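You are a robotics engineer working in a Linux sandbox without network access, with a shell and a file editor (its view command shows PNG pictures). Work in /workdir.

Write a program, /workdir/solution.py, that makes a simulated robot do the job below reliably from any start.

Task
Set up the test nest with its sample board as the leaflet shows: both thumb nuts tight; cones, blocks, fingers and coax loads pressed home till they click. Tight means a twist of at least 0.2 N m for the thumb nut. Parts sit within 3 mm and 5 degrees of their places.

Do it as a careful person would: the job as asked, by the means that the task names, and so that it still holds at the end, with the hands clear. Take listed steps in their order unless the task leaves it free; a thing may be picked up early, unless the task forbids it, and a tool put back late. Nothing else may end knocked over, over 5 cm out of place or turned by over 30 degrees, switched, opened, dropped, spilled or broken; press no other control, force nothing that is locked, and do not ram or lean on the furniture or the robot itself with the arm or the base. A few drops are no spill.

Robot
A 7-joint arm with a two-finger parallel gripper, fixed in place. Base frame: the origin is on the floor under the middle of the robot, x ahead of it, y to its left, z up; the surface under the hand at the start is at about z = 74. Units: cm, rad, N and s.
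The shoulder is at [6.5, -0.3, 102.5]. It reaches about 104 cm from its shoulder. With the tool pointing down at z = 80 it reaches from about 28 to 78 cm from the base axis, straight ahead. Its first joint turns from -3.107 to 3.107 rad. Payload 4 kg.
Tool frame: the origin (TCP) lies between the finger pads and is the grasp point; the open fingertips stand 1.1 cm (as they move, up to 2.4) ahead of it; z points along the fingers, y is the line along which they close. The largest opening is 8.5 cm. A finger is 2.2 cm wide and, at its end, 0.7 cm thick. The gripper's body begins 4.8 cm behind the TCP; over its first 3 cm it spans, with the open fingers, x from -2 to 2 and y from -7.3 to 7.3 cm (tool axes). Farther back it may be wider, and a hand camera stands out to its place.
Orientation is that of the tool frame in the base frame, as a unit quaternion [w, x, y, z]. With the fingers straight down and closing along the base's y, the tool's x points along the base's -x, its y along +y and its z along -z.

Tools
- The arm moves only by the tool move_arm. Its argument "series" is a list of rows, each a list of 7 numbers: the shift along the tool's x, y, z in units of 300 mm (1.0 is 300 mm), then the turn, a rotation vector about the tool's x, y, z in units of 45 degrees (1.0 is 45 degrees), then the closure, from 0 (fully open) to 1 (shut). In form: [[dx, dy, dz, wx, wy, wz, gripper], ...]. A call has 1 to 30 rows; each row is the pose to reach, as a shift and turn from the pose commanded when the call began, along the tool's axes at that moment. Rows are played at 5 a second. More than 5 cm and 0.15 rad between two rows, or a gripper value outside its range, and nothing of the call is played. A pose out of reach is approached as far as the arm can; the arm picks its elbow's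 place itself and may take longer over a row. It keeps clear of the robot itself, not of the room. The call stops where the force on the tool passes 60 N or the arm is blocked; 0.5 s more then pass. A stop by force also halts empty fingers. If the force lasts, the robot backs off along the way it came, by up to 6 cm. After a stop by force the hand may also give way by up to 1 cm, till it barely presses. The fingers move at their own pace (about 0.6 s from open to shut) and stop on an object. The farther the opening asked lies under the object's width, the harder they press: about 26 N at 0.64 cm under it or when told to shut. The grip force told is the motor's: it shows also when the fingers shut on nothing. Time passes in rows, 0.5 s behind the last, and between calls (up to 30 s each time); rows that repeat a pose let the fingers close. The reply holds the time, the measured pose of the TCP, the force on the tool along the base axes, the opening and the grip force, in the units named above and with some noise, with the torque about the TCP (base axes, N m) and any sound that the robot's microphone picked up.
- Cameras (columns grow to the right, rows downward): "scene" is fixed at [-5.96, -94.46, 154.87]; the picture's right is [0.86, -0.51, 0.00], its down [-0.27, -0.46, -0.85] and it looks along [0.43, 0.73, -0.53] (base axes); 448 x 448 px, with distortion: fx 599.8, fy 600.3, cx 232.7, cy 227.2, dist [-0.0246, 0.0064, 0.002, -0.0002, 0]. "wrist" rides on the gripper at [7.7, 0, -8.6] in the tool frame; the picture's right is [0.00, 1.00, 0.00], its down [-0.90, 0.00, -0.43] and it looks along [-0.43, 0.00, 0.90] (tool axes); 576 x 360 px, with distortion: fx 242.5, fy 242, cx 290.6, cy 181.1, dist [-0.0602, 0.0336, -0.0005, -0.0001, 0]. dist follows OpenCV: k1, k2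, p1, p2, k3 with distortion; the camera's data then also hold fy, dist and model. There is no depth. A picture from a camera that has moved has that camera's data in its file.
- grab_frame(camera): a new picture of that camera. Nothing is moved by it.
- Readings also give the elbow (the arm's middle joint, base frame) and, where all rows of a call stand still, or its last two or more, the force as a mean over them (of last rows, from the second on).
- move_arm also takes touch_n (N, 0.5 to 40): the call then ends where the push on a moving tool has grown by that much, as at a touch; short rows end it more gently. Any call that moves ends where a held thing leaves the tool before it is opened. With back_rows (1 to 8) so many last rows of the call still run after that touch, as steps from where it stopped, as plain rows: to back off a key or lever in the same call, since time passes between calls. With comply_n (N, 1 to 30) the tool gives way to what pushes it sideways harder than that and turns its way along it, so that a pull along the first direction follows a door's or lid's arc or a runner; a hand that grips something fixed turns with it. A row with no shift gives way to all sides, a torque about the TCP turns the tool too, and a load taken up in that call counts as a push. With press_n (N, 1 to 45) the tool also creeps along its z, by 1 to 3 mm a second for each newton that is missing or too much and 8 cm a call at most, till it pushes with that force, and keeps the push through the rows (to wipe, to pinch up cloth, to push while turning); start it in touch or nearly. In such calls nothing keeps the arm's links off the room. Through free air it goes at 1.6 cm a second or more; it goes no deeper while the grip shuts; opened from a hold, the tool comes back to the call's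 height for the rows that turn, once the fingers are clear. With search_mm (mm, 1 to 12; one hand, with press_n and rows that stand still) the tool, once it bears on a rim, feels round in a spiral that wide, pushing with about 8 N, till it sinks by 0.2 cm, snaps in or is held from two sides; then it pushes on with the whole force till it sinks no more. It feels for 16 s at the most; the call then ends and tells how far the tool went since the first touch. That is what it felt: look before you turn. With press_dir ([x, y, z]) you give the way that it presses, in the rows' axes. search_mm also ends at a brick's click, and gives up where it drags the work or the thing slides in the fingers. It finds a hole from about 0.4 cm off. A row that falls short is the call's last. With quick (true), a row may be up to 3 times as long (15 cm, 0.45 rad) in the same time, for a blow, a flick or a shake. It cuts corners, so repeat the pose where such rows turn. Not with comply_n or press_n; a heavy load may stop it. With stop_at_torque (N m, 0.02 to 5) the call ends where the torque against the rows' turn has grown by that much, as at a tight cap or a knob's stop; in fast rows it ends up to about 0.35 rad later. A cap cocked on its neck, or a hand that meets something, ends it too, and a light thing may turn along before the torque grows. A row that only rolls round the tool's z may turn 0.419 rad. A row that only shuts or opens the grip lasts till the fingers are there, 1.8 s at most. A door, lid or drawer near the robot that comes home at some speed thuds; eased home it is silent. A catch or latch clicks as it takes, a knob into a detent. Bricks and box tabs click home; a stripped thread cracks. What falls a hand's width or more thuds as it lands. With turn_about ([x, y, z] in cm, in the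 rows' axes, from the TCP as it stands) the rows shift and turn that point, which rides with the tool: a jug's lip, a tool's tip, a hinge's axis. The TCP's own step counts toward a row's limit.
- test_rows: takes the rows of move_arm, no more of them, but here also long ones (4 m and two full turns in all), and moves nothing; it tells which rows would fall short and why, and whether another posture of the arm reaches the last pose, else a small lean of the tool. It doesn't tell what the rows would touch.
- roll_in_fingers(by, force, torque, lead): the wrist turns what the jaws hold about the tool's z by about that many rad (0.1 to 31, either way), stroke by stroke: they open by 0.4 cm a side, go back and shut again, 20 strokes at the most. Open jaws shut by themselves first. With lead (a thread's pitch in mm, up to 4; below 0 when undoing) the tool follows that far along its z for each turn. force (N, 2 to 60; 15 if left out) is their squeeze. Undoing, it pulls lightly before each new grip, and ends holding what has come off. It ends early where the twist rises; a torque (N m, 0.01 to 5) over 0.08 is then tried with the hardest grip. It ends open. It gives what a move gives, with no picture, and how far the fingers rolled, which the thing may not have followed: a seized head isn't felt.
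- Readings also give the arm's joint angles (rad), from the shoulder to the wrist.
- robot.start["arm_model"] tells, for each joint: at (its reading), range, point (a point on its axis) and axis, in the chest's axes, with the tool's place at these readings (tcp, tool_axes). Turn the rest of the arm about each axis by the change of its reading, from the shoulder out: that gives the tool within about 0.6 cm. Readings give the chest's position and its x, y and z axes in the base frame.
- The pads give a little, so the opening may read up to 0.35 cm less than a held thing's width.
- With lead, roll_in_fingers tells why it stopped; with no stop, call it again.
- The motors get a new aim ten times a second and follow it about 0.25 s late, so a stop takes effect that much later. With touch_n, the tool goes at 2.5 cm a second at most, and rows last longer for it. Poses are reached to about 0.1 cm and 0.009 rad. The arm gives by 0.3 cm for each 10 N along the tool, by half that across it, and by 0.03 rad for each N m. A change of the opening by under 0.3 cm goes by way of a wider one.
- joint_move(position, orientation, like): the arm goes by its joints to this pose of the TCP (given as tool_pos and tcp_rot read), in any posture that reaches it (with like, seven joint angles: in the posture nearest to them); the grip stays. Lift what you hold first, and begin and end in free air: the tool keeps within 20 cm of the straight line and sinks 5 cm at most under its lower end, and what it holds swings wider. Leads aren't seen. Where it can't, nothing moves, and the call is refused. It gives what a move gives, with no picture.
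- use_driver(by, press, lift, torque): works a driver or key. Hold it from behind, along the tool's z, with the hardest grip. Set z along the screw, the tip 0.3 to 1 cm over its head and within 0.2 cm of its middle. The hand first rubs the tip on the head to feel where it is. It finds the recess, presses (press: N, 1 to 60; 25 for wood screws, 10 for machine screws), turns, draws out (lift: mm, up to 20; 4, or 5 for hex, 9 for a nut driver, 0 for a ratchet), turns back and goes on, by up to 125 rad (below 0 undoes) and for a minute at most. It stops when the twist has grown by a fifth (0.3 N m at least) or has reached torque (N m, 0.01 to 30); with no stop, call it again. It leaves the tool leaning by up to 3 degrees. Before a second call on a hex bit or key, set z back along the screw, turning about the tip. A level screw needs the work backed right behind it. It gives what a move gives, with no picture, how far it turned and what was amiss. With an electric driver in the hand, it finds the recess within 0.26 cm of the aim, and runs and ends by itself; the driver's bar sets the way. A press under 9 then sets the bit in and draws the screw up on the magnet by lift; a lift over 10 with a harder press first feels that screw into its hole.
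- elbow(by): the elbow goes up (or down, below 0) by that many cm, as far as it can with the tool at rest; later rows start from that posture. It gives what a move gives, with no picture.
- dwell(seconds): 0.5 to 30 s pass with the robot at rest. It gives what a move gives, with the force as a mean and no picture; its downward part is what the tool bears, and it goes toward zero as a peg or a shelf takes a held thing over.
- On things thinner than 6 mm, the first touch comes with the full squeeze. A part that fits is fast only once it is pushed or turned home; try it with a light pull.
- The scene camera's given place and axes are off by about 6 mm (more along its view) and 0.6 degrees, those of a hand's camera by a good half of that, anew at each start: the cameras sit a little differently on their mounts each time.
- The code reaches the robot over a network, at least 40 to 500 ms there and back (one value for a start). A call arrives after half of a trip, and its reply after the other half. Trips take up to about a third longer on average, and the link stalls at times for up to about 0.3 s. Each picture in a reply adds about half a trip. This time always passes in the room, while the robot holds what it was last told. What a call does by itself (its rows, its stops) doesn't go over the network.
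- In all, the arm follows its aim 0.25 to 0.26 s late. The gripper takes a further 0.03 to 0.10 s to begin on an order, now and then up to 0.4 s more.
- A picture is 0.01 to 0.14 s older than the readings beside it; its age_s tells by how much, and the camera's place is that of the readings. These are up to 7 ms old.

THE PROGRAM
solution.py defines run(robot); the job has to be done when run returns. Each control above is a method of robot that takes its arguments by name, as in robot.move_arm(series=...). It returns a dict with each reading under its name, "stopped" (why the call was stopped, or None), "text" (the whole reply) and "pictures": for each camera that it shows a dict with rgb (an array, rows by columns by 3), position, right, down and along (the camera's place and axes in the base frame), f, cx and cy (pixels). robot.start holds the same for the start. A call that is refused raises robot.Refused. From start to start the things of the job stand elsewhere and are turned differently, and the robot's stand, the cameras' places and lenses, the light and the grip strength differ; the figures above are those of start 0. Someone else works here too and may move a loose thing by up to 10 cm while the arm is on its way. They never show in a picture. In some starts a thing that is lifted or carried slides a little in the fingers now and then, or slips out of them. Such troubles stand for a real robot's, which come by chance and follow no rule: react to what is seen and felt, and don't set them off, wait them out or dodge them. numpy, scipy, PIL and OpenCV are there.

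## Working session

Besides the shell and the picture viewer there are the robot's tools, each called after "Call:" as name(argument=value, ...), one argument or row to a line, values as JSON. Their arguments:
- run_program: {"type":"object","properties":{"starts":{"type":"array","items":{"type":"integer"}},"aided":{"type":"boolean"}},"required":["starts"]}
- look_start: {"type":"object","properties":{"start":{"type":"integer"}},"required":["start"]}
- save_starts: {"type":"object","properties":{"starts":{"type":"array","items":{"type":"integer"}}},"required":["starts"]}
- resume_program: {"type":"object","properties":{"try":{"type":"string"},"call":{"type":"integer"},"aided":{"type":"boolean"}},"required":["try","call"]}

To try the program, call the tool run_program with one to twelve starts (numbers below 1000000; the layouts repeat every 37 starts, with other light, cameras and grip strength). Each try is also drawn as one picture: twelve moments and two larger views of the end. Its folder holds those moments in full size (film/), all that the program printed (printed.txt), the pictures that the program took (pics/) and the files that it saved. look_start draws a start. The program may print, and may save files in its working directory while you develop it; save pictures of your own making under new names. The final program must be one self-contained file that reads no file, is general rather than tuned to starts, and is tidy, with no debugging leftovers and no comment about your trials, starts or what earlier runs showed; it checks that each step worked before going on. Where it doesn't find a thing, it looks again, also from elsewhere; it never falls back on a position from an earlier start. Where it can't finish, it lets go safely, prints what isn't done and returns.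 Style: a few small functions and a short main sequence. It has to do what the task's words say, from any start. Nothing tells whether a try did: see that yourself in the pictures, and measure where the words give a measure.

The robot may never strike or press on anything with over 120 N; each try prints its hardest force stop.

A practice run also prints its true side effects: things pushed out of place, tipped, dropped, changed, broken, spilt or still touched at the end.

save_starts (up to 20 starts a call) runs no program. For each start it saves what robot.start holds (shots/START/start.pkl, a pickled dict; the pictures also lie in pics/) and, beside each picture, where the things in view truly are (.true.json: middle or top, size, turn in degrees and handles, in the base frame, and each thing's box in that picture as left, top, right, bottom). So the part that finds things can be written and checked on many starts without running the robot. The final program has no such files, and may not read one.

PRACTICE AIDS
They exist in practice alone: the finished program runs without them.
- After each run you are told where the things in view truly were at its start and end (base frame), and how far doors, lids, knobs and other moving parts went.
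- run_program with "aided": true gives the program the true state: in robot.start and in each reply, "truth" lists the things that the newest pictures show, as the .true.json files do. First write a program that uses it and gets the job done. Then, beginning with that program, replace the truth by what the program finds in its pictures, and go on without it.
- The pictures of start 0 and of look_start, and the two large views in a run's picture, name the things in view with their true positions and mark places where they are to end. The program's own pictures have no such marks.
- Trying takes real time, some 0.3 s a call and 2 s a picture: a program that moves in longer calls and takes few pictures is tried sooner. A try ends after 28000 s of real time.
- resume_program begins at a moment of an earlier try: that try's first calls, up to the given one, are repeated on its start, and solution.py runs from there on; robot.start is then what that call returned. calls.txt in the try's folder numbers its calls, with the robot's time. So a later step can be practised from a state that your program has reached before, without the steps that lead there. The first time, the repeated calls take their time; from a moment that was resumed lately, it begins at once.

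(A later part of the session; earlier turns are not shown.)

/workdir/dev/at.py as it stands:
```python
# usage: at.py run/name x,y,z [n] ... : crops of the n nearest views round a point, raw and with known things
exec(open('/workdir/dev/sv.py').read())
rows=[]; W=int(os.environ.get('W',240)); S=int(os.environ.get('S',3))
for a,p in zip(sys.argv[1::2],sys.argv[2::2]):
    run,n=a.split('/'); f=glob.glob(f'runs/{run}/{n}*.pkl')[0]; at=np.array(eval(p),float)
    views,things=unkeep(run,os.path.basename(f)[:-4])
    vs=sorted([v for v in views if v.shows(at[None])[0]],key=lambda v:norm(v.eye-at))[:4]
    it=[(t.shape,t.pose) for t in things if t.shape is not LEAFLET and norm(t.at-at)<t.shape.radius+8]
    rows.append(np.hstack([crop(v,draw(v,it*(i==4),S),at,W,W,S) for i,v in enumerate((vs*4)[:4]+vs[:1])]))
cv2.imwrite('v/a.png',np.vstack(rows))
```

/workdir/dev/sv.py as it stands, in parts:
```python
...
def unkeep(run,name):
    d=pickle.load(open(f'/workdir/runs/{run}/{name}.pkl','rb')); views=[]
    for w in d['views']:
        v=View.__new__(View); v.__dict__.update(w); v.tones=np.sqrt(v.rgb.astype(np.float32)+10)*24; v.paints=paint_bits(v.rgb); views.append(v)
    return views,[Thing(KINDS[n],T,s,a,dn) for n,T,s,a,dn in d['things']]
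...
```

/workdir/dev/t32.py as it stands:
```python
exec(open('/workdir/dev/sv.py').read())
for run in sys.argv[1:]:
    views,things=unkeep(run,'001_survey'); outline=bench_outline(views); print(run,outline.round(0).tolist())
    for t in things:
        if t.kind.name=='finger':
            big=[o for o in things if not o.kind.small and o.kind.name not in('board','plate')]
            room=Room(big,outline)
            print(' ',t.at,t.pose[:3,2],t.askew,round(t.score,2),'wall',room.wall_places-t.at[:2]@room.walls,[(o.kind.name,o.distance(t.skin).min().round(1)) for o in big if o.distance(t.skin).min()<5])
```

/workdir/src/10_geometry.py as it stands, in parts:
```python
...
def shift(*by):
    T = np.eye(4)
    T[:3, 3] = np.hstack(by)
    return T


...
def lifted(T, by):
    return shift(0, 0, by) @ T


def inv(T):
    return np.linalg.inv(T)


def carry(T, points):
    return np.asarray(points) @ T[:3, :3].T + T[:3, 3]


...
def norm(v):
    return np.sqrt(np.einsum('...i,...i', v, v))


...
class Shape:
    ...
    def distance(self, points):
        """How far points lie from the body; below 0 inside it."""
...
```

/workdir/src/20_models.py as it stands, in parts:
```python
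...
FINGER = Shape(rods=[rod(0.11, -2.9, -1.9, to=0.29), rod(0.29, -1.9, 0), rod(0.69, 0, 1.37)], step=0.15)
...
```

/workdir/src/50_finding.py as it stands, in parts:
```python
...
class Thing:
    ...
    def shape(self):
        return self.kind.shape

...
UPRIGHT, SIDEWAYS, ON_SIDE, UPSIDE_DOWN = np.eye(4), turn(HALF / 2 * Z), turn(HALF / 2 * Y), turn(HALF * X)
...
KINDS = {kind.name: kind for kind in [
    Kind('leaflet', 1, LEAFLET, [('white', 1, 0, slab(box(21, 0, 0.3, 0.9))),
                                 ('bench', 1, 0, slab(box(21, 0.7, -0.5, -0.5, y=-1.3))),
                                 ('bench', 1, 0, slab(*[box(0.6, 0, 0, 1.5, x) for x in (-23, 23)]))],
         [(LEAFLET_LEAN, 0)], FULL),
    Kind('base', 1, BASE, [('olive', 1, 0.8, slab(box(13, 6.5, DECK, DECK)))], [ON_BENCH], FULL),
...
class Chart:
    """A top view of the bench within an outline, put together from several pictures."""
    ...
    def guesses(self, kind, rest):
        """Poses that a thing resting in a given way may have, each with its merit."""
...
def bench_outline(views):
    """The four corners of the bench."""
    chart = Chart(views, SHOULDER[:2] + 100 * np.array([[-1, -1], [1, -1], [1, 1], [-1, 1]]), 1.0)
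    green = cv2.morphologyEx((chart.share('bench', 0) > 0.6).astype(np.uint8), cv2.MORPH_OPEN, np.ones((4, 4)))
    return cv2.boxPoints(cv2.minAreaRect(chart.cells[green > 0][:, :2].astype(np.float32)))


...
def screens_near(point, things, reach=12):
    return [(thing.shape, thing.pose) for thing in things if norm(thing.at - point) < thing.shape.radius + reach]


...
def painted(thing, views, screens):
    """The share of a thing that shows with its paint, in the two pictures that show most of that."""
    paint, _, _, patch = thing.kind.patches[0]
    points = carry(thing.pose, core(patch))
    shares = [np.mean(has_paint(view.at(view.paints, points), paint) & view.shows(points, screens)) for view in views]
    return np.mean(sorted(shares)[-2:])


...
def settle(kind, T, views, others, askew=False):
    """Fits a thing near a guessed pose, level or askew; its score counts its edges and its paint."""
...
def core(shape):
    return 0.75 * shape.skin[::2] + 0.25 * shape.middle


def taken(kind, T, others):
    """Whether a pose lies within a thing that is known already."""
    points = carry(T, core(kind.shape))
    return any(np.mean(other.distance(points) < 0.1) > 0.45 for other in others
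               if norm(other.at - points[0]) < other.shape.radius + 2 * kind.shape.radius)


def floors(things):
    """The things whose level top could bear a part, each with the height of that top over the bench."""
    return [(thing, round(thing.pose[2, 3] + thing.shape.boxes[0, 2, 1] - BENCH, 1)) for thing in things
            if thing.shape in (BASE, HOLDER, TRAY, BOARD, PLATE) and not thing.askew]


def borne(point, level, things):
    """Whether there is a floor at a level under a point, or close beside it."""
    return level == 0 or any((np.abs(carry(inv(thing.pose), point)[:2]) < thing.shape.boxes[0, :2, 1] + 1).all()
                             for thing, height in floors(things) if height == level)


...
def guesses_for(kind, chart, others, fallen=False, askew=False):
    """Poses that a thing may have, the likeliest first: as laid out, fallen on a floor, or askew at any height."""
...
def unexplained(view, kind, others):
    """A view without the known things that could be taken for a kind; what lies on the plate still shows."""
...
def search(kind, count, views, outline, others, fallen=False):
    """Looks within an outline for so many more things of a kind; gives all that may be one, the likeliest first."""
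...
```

Call:
run_program(
  starts=[83,85,87,91,74,90,94,76,78,80],
)

```text
start 83: the program ran to its end; ended at 1382 s after 576 calls; force stops 0; side effects: none; picture: runs/024_start83/film.png
truly, at the start (base frame, cm): test nest base middle [39.0, -26.9, 79.3], turned 124.0 degrees; sample board middle [29.6, -73.3, 74.6], turned -116.0 degrees; spacer sleeve middle [59.2, -17.3, 76.5], turned 137.0 degrees; spacer sleeve middle [62.0, -34.1, 76.5], turned -161.0 degrees; press plate middle [17.0, -53.0, 76.0], turned -135.0 degrees; guide cone middle [56.6, 4.3, 78.8], turned -135.0 degrees; guide cone middle [53.0, 0.7, 78.8], turned -135.0 degrees; guide cone middle [49.5, -2.8, 78.8], turned -135.0 degrees; guide cone middle [46.0, -6.4, 78.8], turned -135.0 degrees; probe block middle [66.5, -19.5, 75.3], turned 157.0 degrees; probe block middle [61.5, -26.5, 75.3], turned -178.0 degrees; probe block middle [26.8, -31.9, 75.3], turned -5.0 degrees; probe block middle [60.4, -5.4, 75.3], turned 102.0 degrees; thumb nut middle [25.9, -60.7, 74.7], turned 59.0 degrees; thumb nut middle [32.9, -77.2, 74.7], turned 6.0 degrees; push finger middle [53.3, -24.8, 74.7], turned -156.0 degrees
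truly, at the end (base frame, cm): test nest base middle [39.0, -27.0, 79.3], turned 124.0 degrees; sample board middle [39.1, -27.0, 80.7], turned 123.0 degrees; spacer sleeve middle [33.2, -18.2, 79.9], turned 128.0 degrees; press plate middle [39.1, -27.0, 82.8], turned -56.0 degrees; guide cone middle [44.2, -31.2, 78.8], turned -176.0 degrees; guide cone middle [37.1, -20.5, 78.8], turned -161.0 degrees; thumb nut middle [44.8, -35.7, 83.9], turned 65.0 degrees; thumb nut middle [33.2, -18.2, 83.9], turned -19.0 degrees; push finger middle [35.5, -24.1, 82.5], turned 165.0 degrees; push finger middle [37.7, -22.6, 82.5], turned -133.0 degrees; push finger middle [42.6, -29.9, 82.5], turned 178.0 degrees; push finger middle [40.4, -31.4, 82.5], turned 175.0 degrees; coax load middle [41.5, -21.7, 78.9], turned 161.0 degrees; coax load middle [44.9, -26.7, 78.9], turned 71.0 degrees; leaflet middle [63.5, -53.2, 87.3], turned -138.0 degrees
The test nest is set up.
left 0  cpu 140 seeks 2 0 []

start 85: the program ran to its end; ended at 1529 s after 602 calls; force stops 0; side effects: none; picture: runs/024_start85/film.png
truly, at the start (base frame, cm): test nest base middle [52.7, 17.3, 79.3], turned -178.0 degrees; sample board middle [68.6, -35.2, 74.6], turned 106.0 degrees; spacer sleeve middle [48.9, 42.3, 76.5], turned 152.0 degrees; spacer sleeve middle [57.5, 35.4, 76.5], turned 58.0 degrees; press plate middle [49.5, -20.5, 76.0], turned -90.0 degrees; guide cone middle [37.0, 48.0, 78.8], turned -90.0 degrees; guide cone middle [37.0, 43.0, 78.8], turned -90.0 degrees; guide cone middle [37.0, 38.0, 78.8], turned -90.0 degrees; guide cone middle [37.0, 33.0, 78.8], turned -90.0 degrees; probe block middle [52.8, 30.6, 75.3], turned 175.0 degrees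; probe block middle [39.2, 57.7, 75.3], turned -117.0 degrees; probe block middle [34.7, 13.7, 75.3], turned -76.0 degrees; probe block middle [33.8, 60.1, 75.3], turned 70.0 degrees; thumb nut middle [44.3, 4.3, 74.7], turned -5.0 degrees; thumb nut middle [38.3, -7.0, 74.7], turned -59.0 degrees; push finger middle [58.1, 29.1, 74.7], turned -71.0 degrees
truly, at the end (base frame, cm): test nest base middle [52.7, 17.2, 79.3], turned -178.0 degrees; sample board middle [52.7, 17.3, 80.7], turned -178.0 degrees; spacer sleeve middle [63.1, 17.6, 79.9], turned 126.0 degrees; spacer sleeve middle [42.2, 16.9, 79.9], turned 45.0 degrees; press plate middle [52.7, 17.2, 82.8], turned 1.0 degrees; guide cone middle [46.2, 19.0, 78.8], turned -118.0 degrees; guide cone middle [59.0, 19.4, 78.8], turned -118.0 degrees; thumb nut middle [42.2, 16.9, 83.9], turned -15.0 degrees; thumb nut middle [63.2, 17.6, 83.9], turned -51.0 degrees; push finger middle [48.3, 15.8, 82.5], turned 17.0 degrees; push finger middle [57.1, 16.0, 82.5], turned -13.0 degrees; push finger middle [57.1, 18.6, 82.5], turned 15.0 degrees; push finger middle [48.3, 18.4, 82.5], turned -17.0 degrees; coax load middle [55.5, 22.3, 78.9], turned -87.0 degrees; coax load middle [49.5, 22.1, 78.9], turned 71.0 degrees; leaflet middle [82.8, 14.4, 87.3], turned -104.0 degrees
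The test nest is set up.
left 0  cpu 174 seeks 3 0 []

start 87: the program ran to its end; ended at 1442 s after 613 calls; force stops 0; side effects: none; picture: runs/024_start87/film.png
truly, at the start (base frame, cm): test nest base middle [48.1, 9.4, 79.3], turned -30.0 degrees; sample board middle [39.7, -19.8, 75.8], turned 85.0 degrees; spacer sleeve middle [58.5, 29.0, 76.5], turned -59.0 degrees; spacer sleeve middle [68.8, -2.2, 76.5], turned 104.0 degrees; press plate middle [54.4, -20.5, 76.0], turned -89.0 degrees; guide cone middle [42.0, 48.0, 78.8], turned -90.0 degrees; guide cone middle [42.0, 43.0, 78.8], turned -90.0 degrees; guide cone middle [42.0, 38.0, 78.8], turned -90.0 degrees; guide cone middle [42.0, 33.0, 78.8], turned -90.0 degrees; probe block middle [60.3, 50.2, 75.3], turned 10.0 degrees; probe block middle [59.8, 58.8, 75.3], turned 139.0 degrees; probe block middle [46.3, 25.4, 75.3], turned 135.0 degrees; probe block middle [69.0, 48.5, 75.3], turned -16.0 degrees; thumb nut middle [66.3, 6.8, 74.7], turned 7.0 degrees; thumb nut middle [47.9, -29.6, 74.7], turned 154.0 degrees; push finger middle [54.9, 50.2, 74.7], turned -127.0 degrees
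truly, at the end (base frame, cm): test nest base middle [48.1, 9.4, 79.3], turned -30.0 degrees; sample board middle [48.1, 9.4, 80.7], turned -30.0 degrees; spacer sleeve middle [57.2, 4.2, 79.9], turned -88.0 degrees; spacer sleeve middle [39.0, 14.6, 79.9], turned 134.0 degrees; press plate middle [48.2, 9.4, 82.8], turned -30.0 degrees; guide cone middle [41.5, 10.8, 78.8], turned -120.0 degrees; guide cone middle [52.7, 4.5, 78.8], turned -120.0 degrees; thumb nut middle [39.0, 14.6, 83.9], turned 1.0 degrees; thumb nut middle [57.2, 4.2, 83.9], turned -150.0 degrees; push finger middle [52.6, 8.3, 82.5], turned -121.0 degrees; push finger middle [45.0, 12.7, 82.5], turned 0.0 degrees; push finger middle [43.7, 10.4, 82.5], turned 165.0 degrees; push finger middle [51.4, 6.1, 82.5], turned -134.0 degrees; coax load middle [48.2, 3.5, 78.9], turned 27.0 degrees; coax load middle [43.0, 6.5, 78.9], turned -177.0 degrees; leaflet middle [86.8, 1.3, 87.3], turned -94.0 degrees
The test nest is set up.
left 0  cpu 139 seeks 2 1 ['MISHAP the load did not go in t=1424.8 [48.9   3.28 81.18] 1.40']

start 91: the program ran to its end; ended at 1635 s after 632 calls; force stops 0; side effects: none; picture: runs/024_start91/film.png
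truly, at the start (base frame, cm): test nest base middle [53.0, 11.1, 79.3], turned -104.0 degrees; sample board middle [40.2, -32.6, 75.5], turned 103.0 degrees; spacer sleeve middle [52.1, 40.1, 76.5], turned -108.0 degrees; spacer sleeve middle [74.3, 36.5, 76.5], turned -46.0 degrees; press plate middle [49.5, -20.5, 76.0], turned -90.0 degrees; guide cone middle [37.0, 48.0, 78.8], turned -90.0 degrees; guide cone middle [37.0, 43.0, 78.8], turned -90.0 degrees; guide cone middle [37.0, 38.0, 78.8], turned -90.0 degrees; guide cone middle [37.0, 33.0, 78.8], turned -90.0 degrees; probe block middle [54.4, 44.9, 75.3], turned 84.0 degrees; probe block middle [58.9, 52.1, 75.3], turned 60.0 degrees; probe block middle [34.4, 11.0, 75.3], turned -93.0 degrees; probe block middle [66.8, 15.9, 75.3], turned 4.0 degrees; thumb nut middle [37.5, -5.5, 74.7], turned 95.0 degrees; thumb nut middle [67.0, -1.1, 74.7], turned -50.0 degrees; push finger middle [60.5, 43.5, 74.7], turned -59.0 degrees
truly, at the end (base frame, cm): test nest base middle [53.0, 11.1, 79.3], turned -104.0 degrees; sample board middle [53.1, 11.1, 80.7], turned -105.0 degrees; spacer sleeve middle [50.5, 1.0, 79.9], turned -72.0 degrees; press plate middle [53.0, 11.1, 82.8], turned -105.0 degrees; guide cone middle [49.5, 5.4, 78.8], turned -134.0 degrees; guide cone middle [52.7, 17.8, 78.8], turned -120.0 degrees; thumb nut middle [55.6, 21.3, 83.9], turned 101.0 degrees; thumb nut middle [50.5, 0.9, 83.9], turned -76.0 degrees; push finger middle [53.2, 6.5, 82.5], turned -120.0 degrees; push finger middle [55.4, 15.0, 82.5], turned 150.0 degrees; push finger middle [52.9, 15.6, 82.5], turned -61.0 degrees; push finger middle [50.7, 7.1, 82.5], turned 39.0 degrees; coax load middle [48.9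, 15.3, 78.9], turned 142.0 degrees; coax load middle [47.5, 9.4, 78.9], turned 52.0 degrees; leaflet middle [84.5, 9.4, 87.3], turned -87.0 degrees
The test nest is set up.
left 0  cpu 170 seeks 6 0 []

start 74: the program ran to its end; ended at 1484 s after 583 calls; force stops 0; side effects: none; picture: runs/024_start74/film.png
truly, at the start (base frame, cm): test nest base middle [47.3, 6.5, 79.3], turned -39.0 degrees; sample board middle [37.1, -24.6, 76.0], turned 176.0 degrees; spacer sleeve middle [59.3, 53.8, 76.5], turned -93.0 degrees; spacer sleeve middle [49.1, 48.9, 76.5], turned 164.0 degrees; press plate middle [49.5, -20.5, 76.0], turned -90.0 degrees; guide cone middle [37.0, 48.0, 78.8], turned -90.0 degrees; guide cone middle [37.0, 43.0, 78.8], turned -90.0 degrees; guide cone middle [37.0, 38.0, 78.8], turned -90.0 degrees; guide cone middle [37.0, 33.0, 78.8], turned -90.0 degrees; probe block middle [52.7, 40.9, 75.3], turned 103.0 degrees; probe block middle [59.5, 25.4, 75.3], turned -132.0 degrees; probe block middle [65.9, 19.0, 75.3], turned 112.0 degrees; probe block middle [68.3, 41.1, 75.3], turned 45.0 degrees; thumb nut middle [72.8, -16.6, 74.7], turned -163.0 degrees; thumb nut middle [60.4, -37.3, 74.7], turned 145.0 degrees; push finger middle [32.9, 35.6, 74.7], turned -177.0 degrees
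truly, at the end (base frame, cm): test nest base middle [47.2, 6.5, 79.3], turned -39.0 degrees; sample board middle [47.2, 6.5, 80.7], turned -39.0 degrees; spacer sleeve middle [39.0, 13.0, 79.9], turned 141.0 degrees; press plate middle [47.3, 6.5, 82.8], turned -39.0 degrees; thumb nut middle [55.4, 0.0, 83.9], turned -163.0 degrees; thumb nut middle [39.0, 13.1, 83.9], turned 170.0 degrees; push finger middle [44.7, 10.3, 82.5], turned 66.0 degrees; push finger middle [43.1, 8.3, 82.5], turned -83.0 degrees; push finger middle [49.9, 2.8, 82.5], turned -39.0 degrees; push finger middle [51.6, 4.8, 82.5], turned -84.0 degrees; coax load middle [46.5, 0.8, 78.9], turned 92.0 degrees; coax load middle [41.8, 4.5, 78.9], turned 171.0 degrees; leaflet middle [81.2, 13.6, 87.3], turned -83.0 degrees
The test nest is set up.
left 0  cpu 124 seeks 0 0 []

start 90: the program ran to its end; ended at 1442 s after 579 calls; force stops 0; side effects: none; picture: runs/024_start90/film.png
truly, at the start (base frame, cm): test nest base middle [38.4, 17.5, 79.3], turned 5.0 degrees; sample board middle [34.3, 0.4, 74.6], turned -133.0 degrees; spacer sleeve middle [50.3, 35.4, 76.5], turned 47.0 degrees; spacer sleeve middle [44.7, 51.7, 76.5], turned 96.0 degrees; press plate middle [44.5, -20.5, 76.0], turned -90.0 degrees; guide cone middle [32.0, 48.0, 78.8], turned -90.0 degrees; guide cone middle [32.0, 43.0, 78.8], turned -90.0 degrees; guide cone middle [32.0, 38.0, 78.8], turned -90.0 degrees; guide cone middle [32.0, 33.0, 78.8], turned -90.0 degrees; probe block middle [56.6, 32.2, 75.3], turned -11.0 degrees; probe block middle [27.9, 40.8, 75.3], turned 151.0 degrees; probe block middle [57.1, 21.5, 75.3], turned -11.0 degrees; probe block middle [47.1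, 57.8, 75.3], turned 14.0 degrees; thumb nut middle [52.1, 0.1, 74.7], turned 7.0 degrees; thumb nut middle [24.8, -26.5, 74.7], turned 98.0 degrees; push finger middle [54.6, 37.8, 74.7], turned -176.0 degrees
truly, at the end (base frame, cm): test nest base middle [38.4, 17.5, 79.3], turned 5.0 degrees; sample board middle [38.4, 17.5, 80.7], turned 5.0 degrees; spacer sleeve middle [48.8, 18.5, 79.9], turned 44.0 degrees; spacer sleeve middle [27.9, 16.6, 79.9], turned 87.0 degrees; press plate middle [38.3, 17.6, 82.8], turned 5.0 degrees; guide cone middle [44.9, 16.1, 78.8], turned -131.0 degrees; guide cone middle [32.2, 14.9, 78.8], turned -115.0 degrees; thumb nut middle [27.9, 16.6, 83.9], turned 18.0 degrees; thumb nut middle [48.8, 18.5, 83.9], turned 152.0 degrees; push finger middle [34.0, 15.9, 82.5], turned -100.0 degrees; push finger middle [33.8, 18.5, 82.5], turned -70.0 degrees; push finger middle [42.6, 19.3, 82.5], turned -86.0 degrees; push finger middle [42.8, 16.7, 82.5], turned -160.0 degrees; coax load middle [41.8, 12.8, 78.9], turned -86.0 degrees; coax load middle [35.8, 12.3, 78.9], turned -153.0 degrees; leaflet middle [78.3, 17.0, 87.3], turned -82.0 degrees
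The test nest is set up.
left 0  cpu 143 seeks 2 0 []

start 94: the program ran to its end; ended at 1642 s after 604 calls; force stops 0; side effects: none; picture: runs/024_start94/film.png
truly, at the start (base frame, cm): test nest base middle [56.2, 6.8, 79.3], turned -88.0 degrees; sample board middle [64.9, -38.6, 74.6], turned -24.0 degrees; spacer sleeve middle [67.7, 20.7, 76.5], turned 21.0 degrees; spacer sleeve middle [45.2, 18.4, 76.5], turned -55.0 degrees; press plate middle [49.5, -20.5, 76.0], turned -90.0 degrees; guide cone middle [37.0, 48.0, 78.8], turned -90.0 degrees; guide cone middle [37.0, 43.0, 78.8], turned -90.0 degrees; guide cone middle [37.0, 38.0, 78.8], turned -90.0 degrees; guide cone middle [37.0, 33.0, 78.8], turned -90.0 degrees; probe block middle [54.0, 41.4, 75.3], turned 104.0 degrees; probe block middle [48.6, 30.5, 75.3], turned -103.0 degrees; probe block middle [64.6, 29.3, 75.3], turned -19.0 degrees; probe block middle [67.3, 55.1, 75.3], turned -8.0 degrees; thumb nut middle [67.9, 8.8, 74.7], turned 144.0 degrees; thumb nut middle [45.0, 2.8, 74.7], turned 120.0 degrees; push finger middle [42.0, 42.9, 76.7], turned -75.0 degrees
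truly, at the end (base frame, cm): test nest base middle [56.3, 6.8, 79.3], turned -88.0 degrees; sample board middle [56.3, 6.8, 80.7], turned -88.0 degrees; spacer sleeve middle [56.0, 17.3, 79.9], turned 22.0 degrees; spacer sleeve middle [56.6, -3.7, 79.9], turned -83.0 degrees; press plate middle [56.3, 6.7, 82.8], turned -89.0 degrees; guide cone middle [54.1, 13.1, 78.8], turned -134.0 degrees; guide cone middle [54.4, 0.3, 78.8], turned -153.0 degrees; thumb nut middle [56.5, -3.7, 83.9], turned 105.0 degrees; thumb nut middle [56.0, 17.3, 83.9], turned 50.0 degrees; push finger middle [42.0, 42.9, 76.7], turned -75.0 degrees; push finger middle [54.9, 11.1, 82.5], turned -119.0 degrees; push finger middle [55.1, 2.3, 82.5], turned 17.0 degrees; push finger middle [57.7, 2.4, 82.5], turned -43.0 degrees; coax load middle [60.1, -27.6, 75.2], turned -69.0 degrees; coax load middle [67.2, 3.4, 75.2], turned -132.0 degrees
Stopped, since there is no way to take the finger. Not fitted: finger, load, load
left 3 finger cpu 150 seeks 2 1 ['Hopeless there is no way to take the finger'] Hopeless there is no way to take the finger

start 76: the program ran to its end; ended at 1903 s after 722 calls; force stops 0; side effects: none; picture: runs/024_start76/film.png
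truly, at the start (base frame, cm): test nest base middle [56.9, 8.8, 79.3], turned 87.0 degrees; sample board middle [70.5, -25.4, 74.6], turned 178.0 degrees; spacer sleeve middle [54.9, 34.1, 76.5], turned 34.0 degrees; spacer sleeve middle [46.5, 17.3, 76.5], turned 159.0 degrees; press plate middle [54.5, -25.5, 76.0], turned -90.0 degrees; guide cone middle [42.0, 43.0, 78.8], turned -90.0 degrees; guide cone middle [42.0, 38.0, 78.8], turned -90.0 degrees; guide cone middle [42.0, 33.0, 78.8], turned -90.0 degrees; guide cone middle [42.0, 28.0, 78.8], turned -90.0 degrees; probe block middle [54.8, 28.1, 75.3], turned -99.0 degrees; probe block middle [37.6, 49.0, 75.3], turned -39.0 degrees; probe block middle [36.2, 31.4, 75.3], turned -51.0 degrees; probe block middle [68.6, 26.5, 75.3], turned 63.0 degrees; thumb nut middle [65.2, -15.9, 74.7], turned -83.0 degrees; thumb nut middle [69.7, -3.8, 74.7], turned -96.0 degrees; push finger middle [45.1, 25.3, 76.6], turned 24.0 degrees
truly, at the end (base frame, cm): test nest base middle [56.9, 8.8, 79.3], turned 87.0 degrees; sample board middle [56.9, 8.8, 80.7], turned 87.0 degrees; spacer sleeve middle [56.3, -1.7, 79.9], turned 0.0 degrees; spacer sleeve middle [57.6, 19.3, 79.9], turned 169.0 degrees; press plate middle [57.0, 8.7, 82.8], turned -93.0 degrees; guide cone middle [54.5, 2.5, 78.8], turned -139.0 degrees; guide cone middle [59.3, 15.1, 78.8], turned -78.0 degrees; guide cone middle [58.5, 2.3, 78.8], turned -123.0 degrees; guide cone middle [55.3, 15.3, 78.8], turned -109.0 degrees; thumb nut middle [56.3, -1.7, 83.9], turned -90.0 degrees; thumb nut middle [57.5, 19.3, 83.9], turned -96.0 degrees; push finger middle [58.5, 13.1, 82.5], turned 28.0 degrees; push finger middle [58.0, 4.3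, 82.5], turned -77.0 degrees; push finger middle [55.4, 4.4, 82.5], turned 161.0 degrees; push finger middle [55.9, 13.2, 82.5], turned -17.0 degrees; coax load middle [61.8, 5.5, 79.0], turned 157.0 degrees
The test nest is set up.
left 0  cpu 226 seeks 8 4 ['MISHAP the arm was stopped on its way (stopped in row 15: the held thi', 'MISHAP the load did not go in t=1747.5 [61.97 11.37 81.61] 1.24', 'MISHAP the load did not go in t=1768.2 [61.99 11.56 81.4 ] 1.20']

start 78: the program ran to its end; ended at 1467 s after 620 calls; force stops 0; side effects: none; picture: runs/024_start78/film.png
truly, at the start (base frame, cm): test nest base middle [46.5, -5.0, 79.3], turned -90.0 degrees; sample board middle [31.8, -35.4, 76.2], turned 46.0 degrees; spacer sleeve middle [26.9, 8.2, 76.5], turned 11.0 degrees; spacer sleeve middle [49.1, 25.9, 76.5], turned 19.0 degrees; press plate middle [44.5, -35.5, 76.0], turned -90.0 degrees; guide cone middle [32.0, 33.0, 78.8], turned -90.0 degrees; guide cone middle [32.0, 28.0, 78.8], turned -90.0 degrees; guide cone middle [32.0, 23.0, 78.8], turned -90.0 degrees; guide cone middle [32.0, 18.0, 78.8], turned -90.0 degrees; probe block middle [27.4, 3.7, 75.3], turned 29.0 degrees; probe block middle [44.5, 11.9, 75.3], turned -19.0 degrees; probe block middle [48.8, 38.4, 75.3], turned -140.0 degrees; probe block middle [31.9, -4.4, 75.3], turned -55.0 degrees; thumb nut middle [31.9, -13.9, 74.7], turned 153.0 degrees; thumb nut middle [53.0, -31.1, 74.7], turned -148.0 degrees; push finger middle [54.8, 30.0, 74.7], turned -31.0 degrees
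truly, at the end (base frame, cm): test nest base middle [46.5, -5.0, 79.3], turned -90.0 degrees; sample board middle [46.5, -5.0, 80.7], turned -90.0 degrees; spacer sleeve middle [46.6, -15.5, 79.9], turned -19.0 degrees; spacer sleeve middle [46.5, 5.5, 79.9], turned -11.0 degrees; press plate middle [46.5, -5.1, 82.8], turned -90.0 degrees; guide cone middle [44.5, -11.4, 78.8], turned -165.0 degrees; guide cone middle [44.5, 1.4, 78.8], turned -120.0 degrees; thumb nut middle [46.5, -15.5, 83.9], turned 126.0 degrees; thumb nut middle [46.5, 5.5, 83.9], turned -121.0 degrees; push finger middle [45.3, -9.5, 82.5], turned -76.0 degrees; push finger middle [47.9, -9.5, 82.5], turned -48.0 degrees; push finger middle [47.8, -0.7, 82.5], turned -165.0 degrees; push finger middle [45.2, -0.7, 82.5], turned 140.0 degrees; coax load middle [41.5, -2.0, 78.9], turned -30.0 degrees; coax load middle [41.5, -8.0, 78.9], turned 126.0 degrees; leaflet middle [73.2, -0.9, 87.3], turned -105.0 degrees
The test nest is set up.
left 0  cpu 142 seeks 2 0 []

start 80: the program ran to its end; ended at 1559 s after 633 calls; force stops 0; side effects: none; picture: runs/024_start80/film.png
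truly, at the start (base frame, cm): test nest base middle [56.9, 15.5, 79.3], turned 175.0 degrees; sample board middle [49.8, -23.7, 75.8], turned -69.0 degrees; spacer sleeve middle [60.6, 47.9, 76.5], turned 44.0 degrees; spacer sleeve middle [48.1, 28.0, 76.5], turned -8.0 degrees; press plate middle [59.5, -15.5, 76.0], turned -90.0 degrees; guide cone middle [47.0, 53.0, 78.8], turned -90.0 degrees; guide cone middle [47.0, 48.0, 78.8], turned -90.0 degrees; guide cone middle [47.0, 43.0, 78.8], turned -90.0 degrees; guide cone middle [47.0, 38.0, 78.8], turned -90.0 degrees; probe block middle [64.7, 29.9, 75.3], turned -56.0 degrees; probe block middle [50.6, 60.2, 75.3], turned -148.0 degrees; probe block middle [60.4, 62.5, 75.3], turned 61.0 degrees; probe block middle [71.8, 41.5, 75.3], turned 53.0 degrees; thumb nut middle [41.4, -1.0, 74.7], turned 176.0 degrees; thumb nut middle [54.2, 0.9, 74.7], turned 96.0 degrees; push finger middle [59.5, 43.0, 74.7], turned -119.0 degrees
truly, at the end (base frame, cm): test nest base middle [56.9, 15.5, 79.3], turned 175.0 degrees; sample board middle [56.9, 15.6, 80.7], turned 176.0 degrees; spacer sleeve middle [46.5, 16.4, 79.9], turned 25.0 degrees; spacer sleeve middle [67.4, 14.7, 79.9], turned -27.0 degrees; press plate middle [57.0, 15.6, 82.8], turned -5.0 degrees; guide cone middle [63.4, 17.0, 78.8], turned -124.0 degrees; guide cone middle [50.7, 18.0, 78.8], turned -109.0 degrees; thumb nut middle [46.4, 16.4, 83.9], turned 176.0 degrees; thumb nut middle [67.4, 14.7, 83.9], turned 83.0 degrees; push finger middle [61.3, 13.9, 82.5], turned 174.0 degrees; push finger middle [52.5, 14.6, 82.5], turned 159.0 degrees; push finger middle [52.7, 17.2, 82.5], turned -126.0 degrees; push finger middle [61.5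, 16.5, 82.5], turned 39.0 degrees; coax load middle [54.3, 20.8, 78.9], turned 27.0 degrees; coax load middle [60.3, 20.3, 78.9], turned -33.0 degrees
The test nest is set up.
left 0  cpu 130 seeks 0 0 []
```

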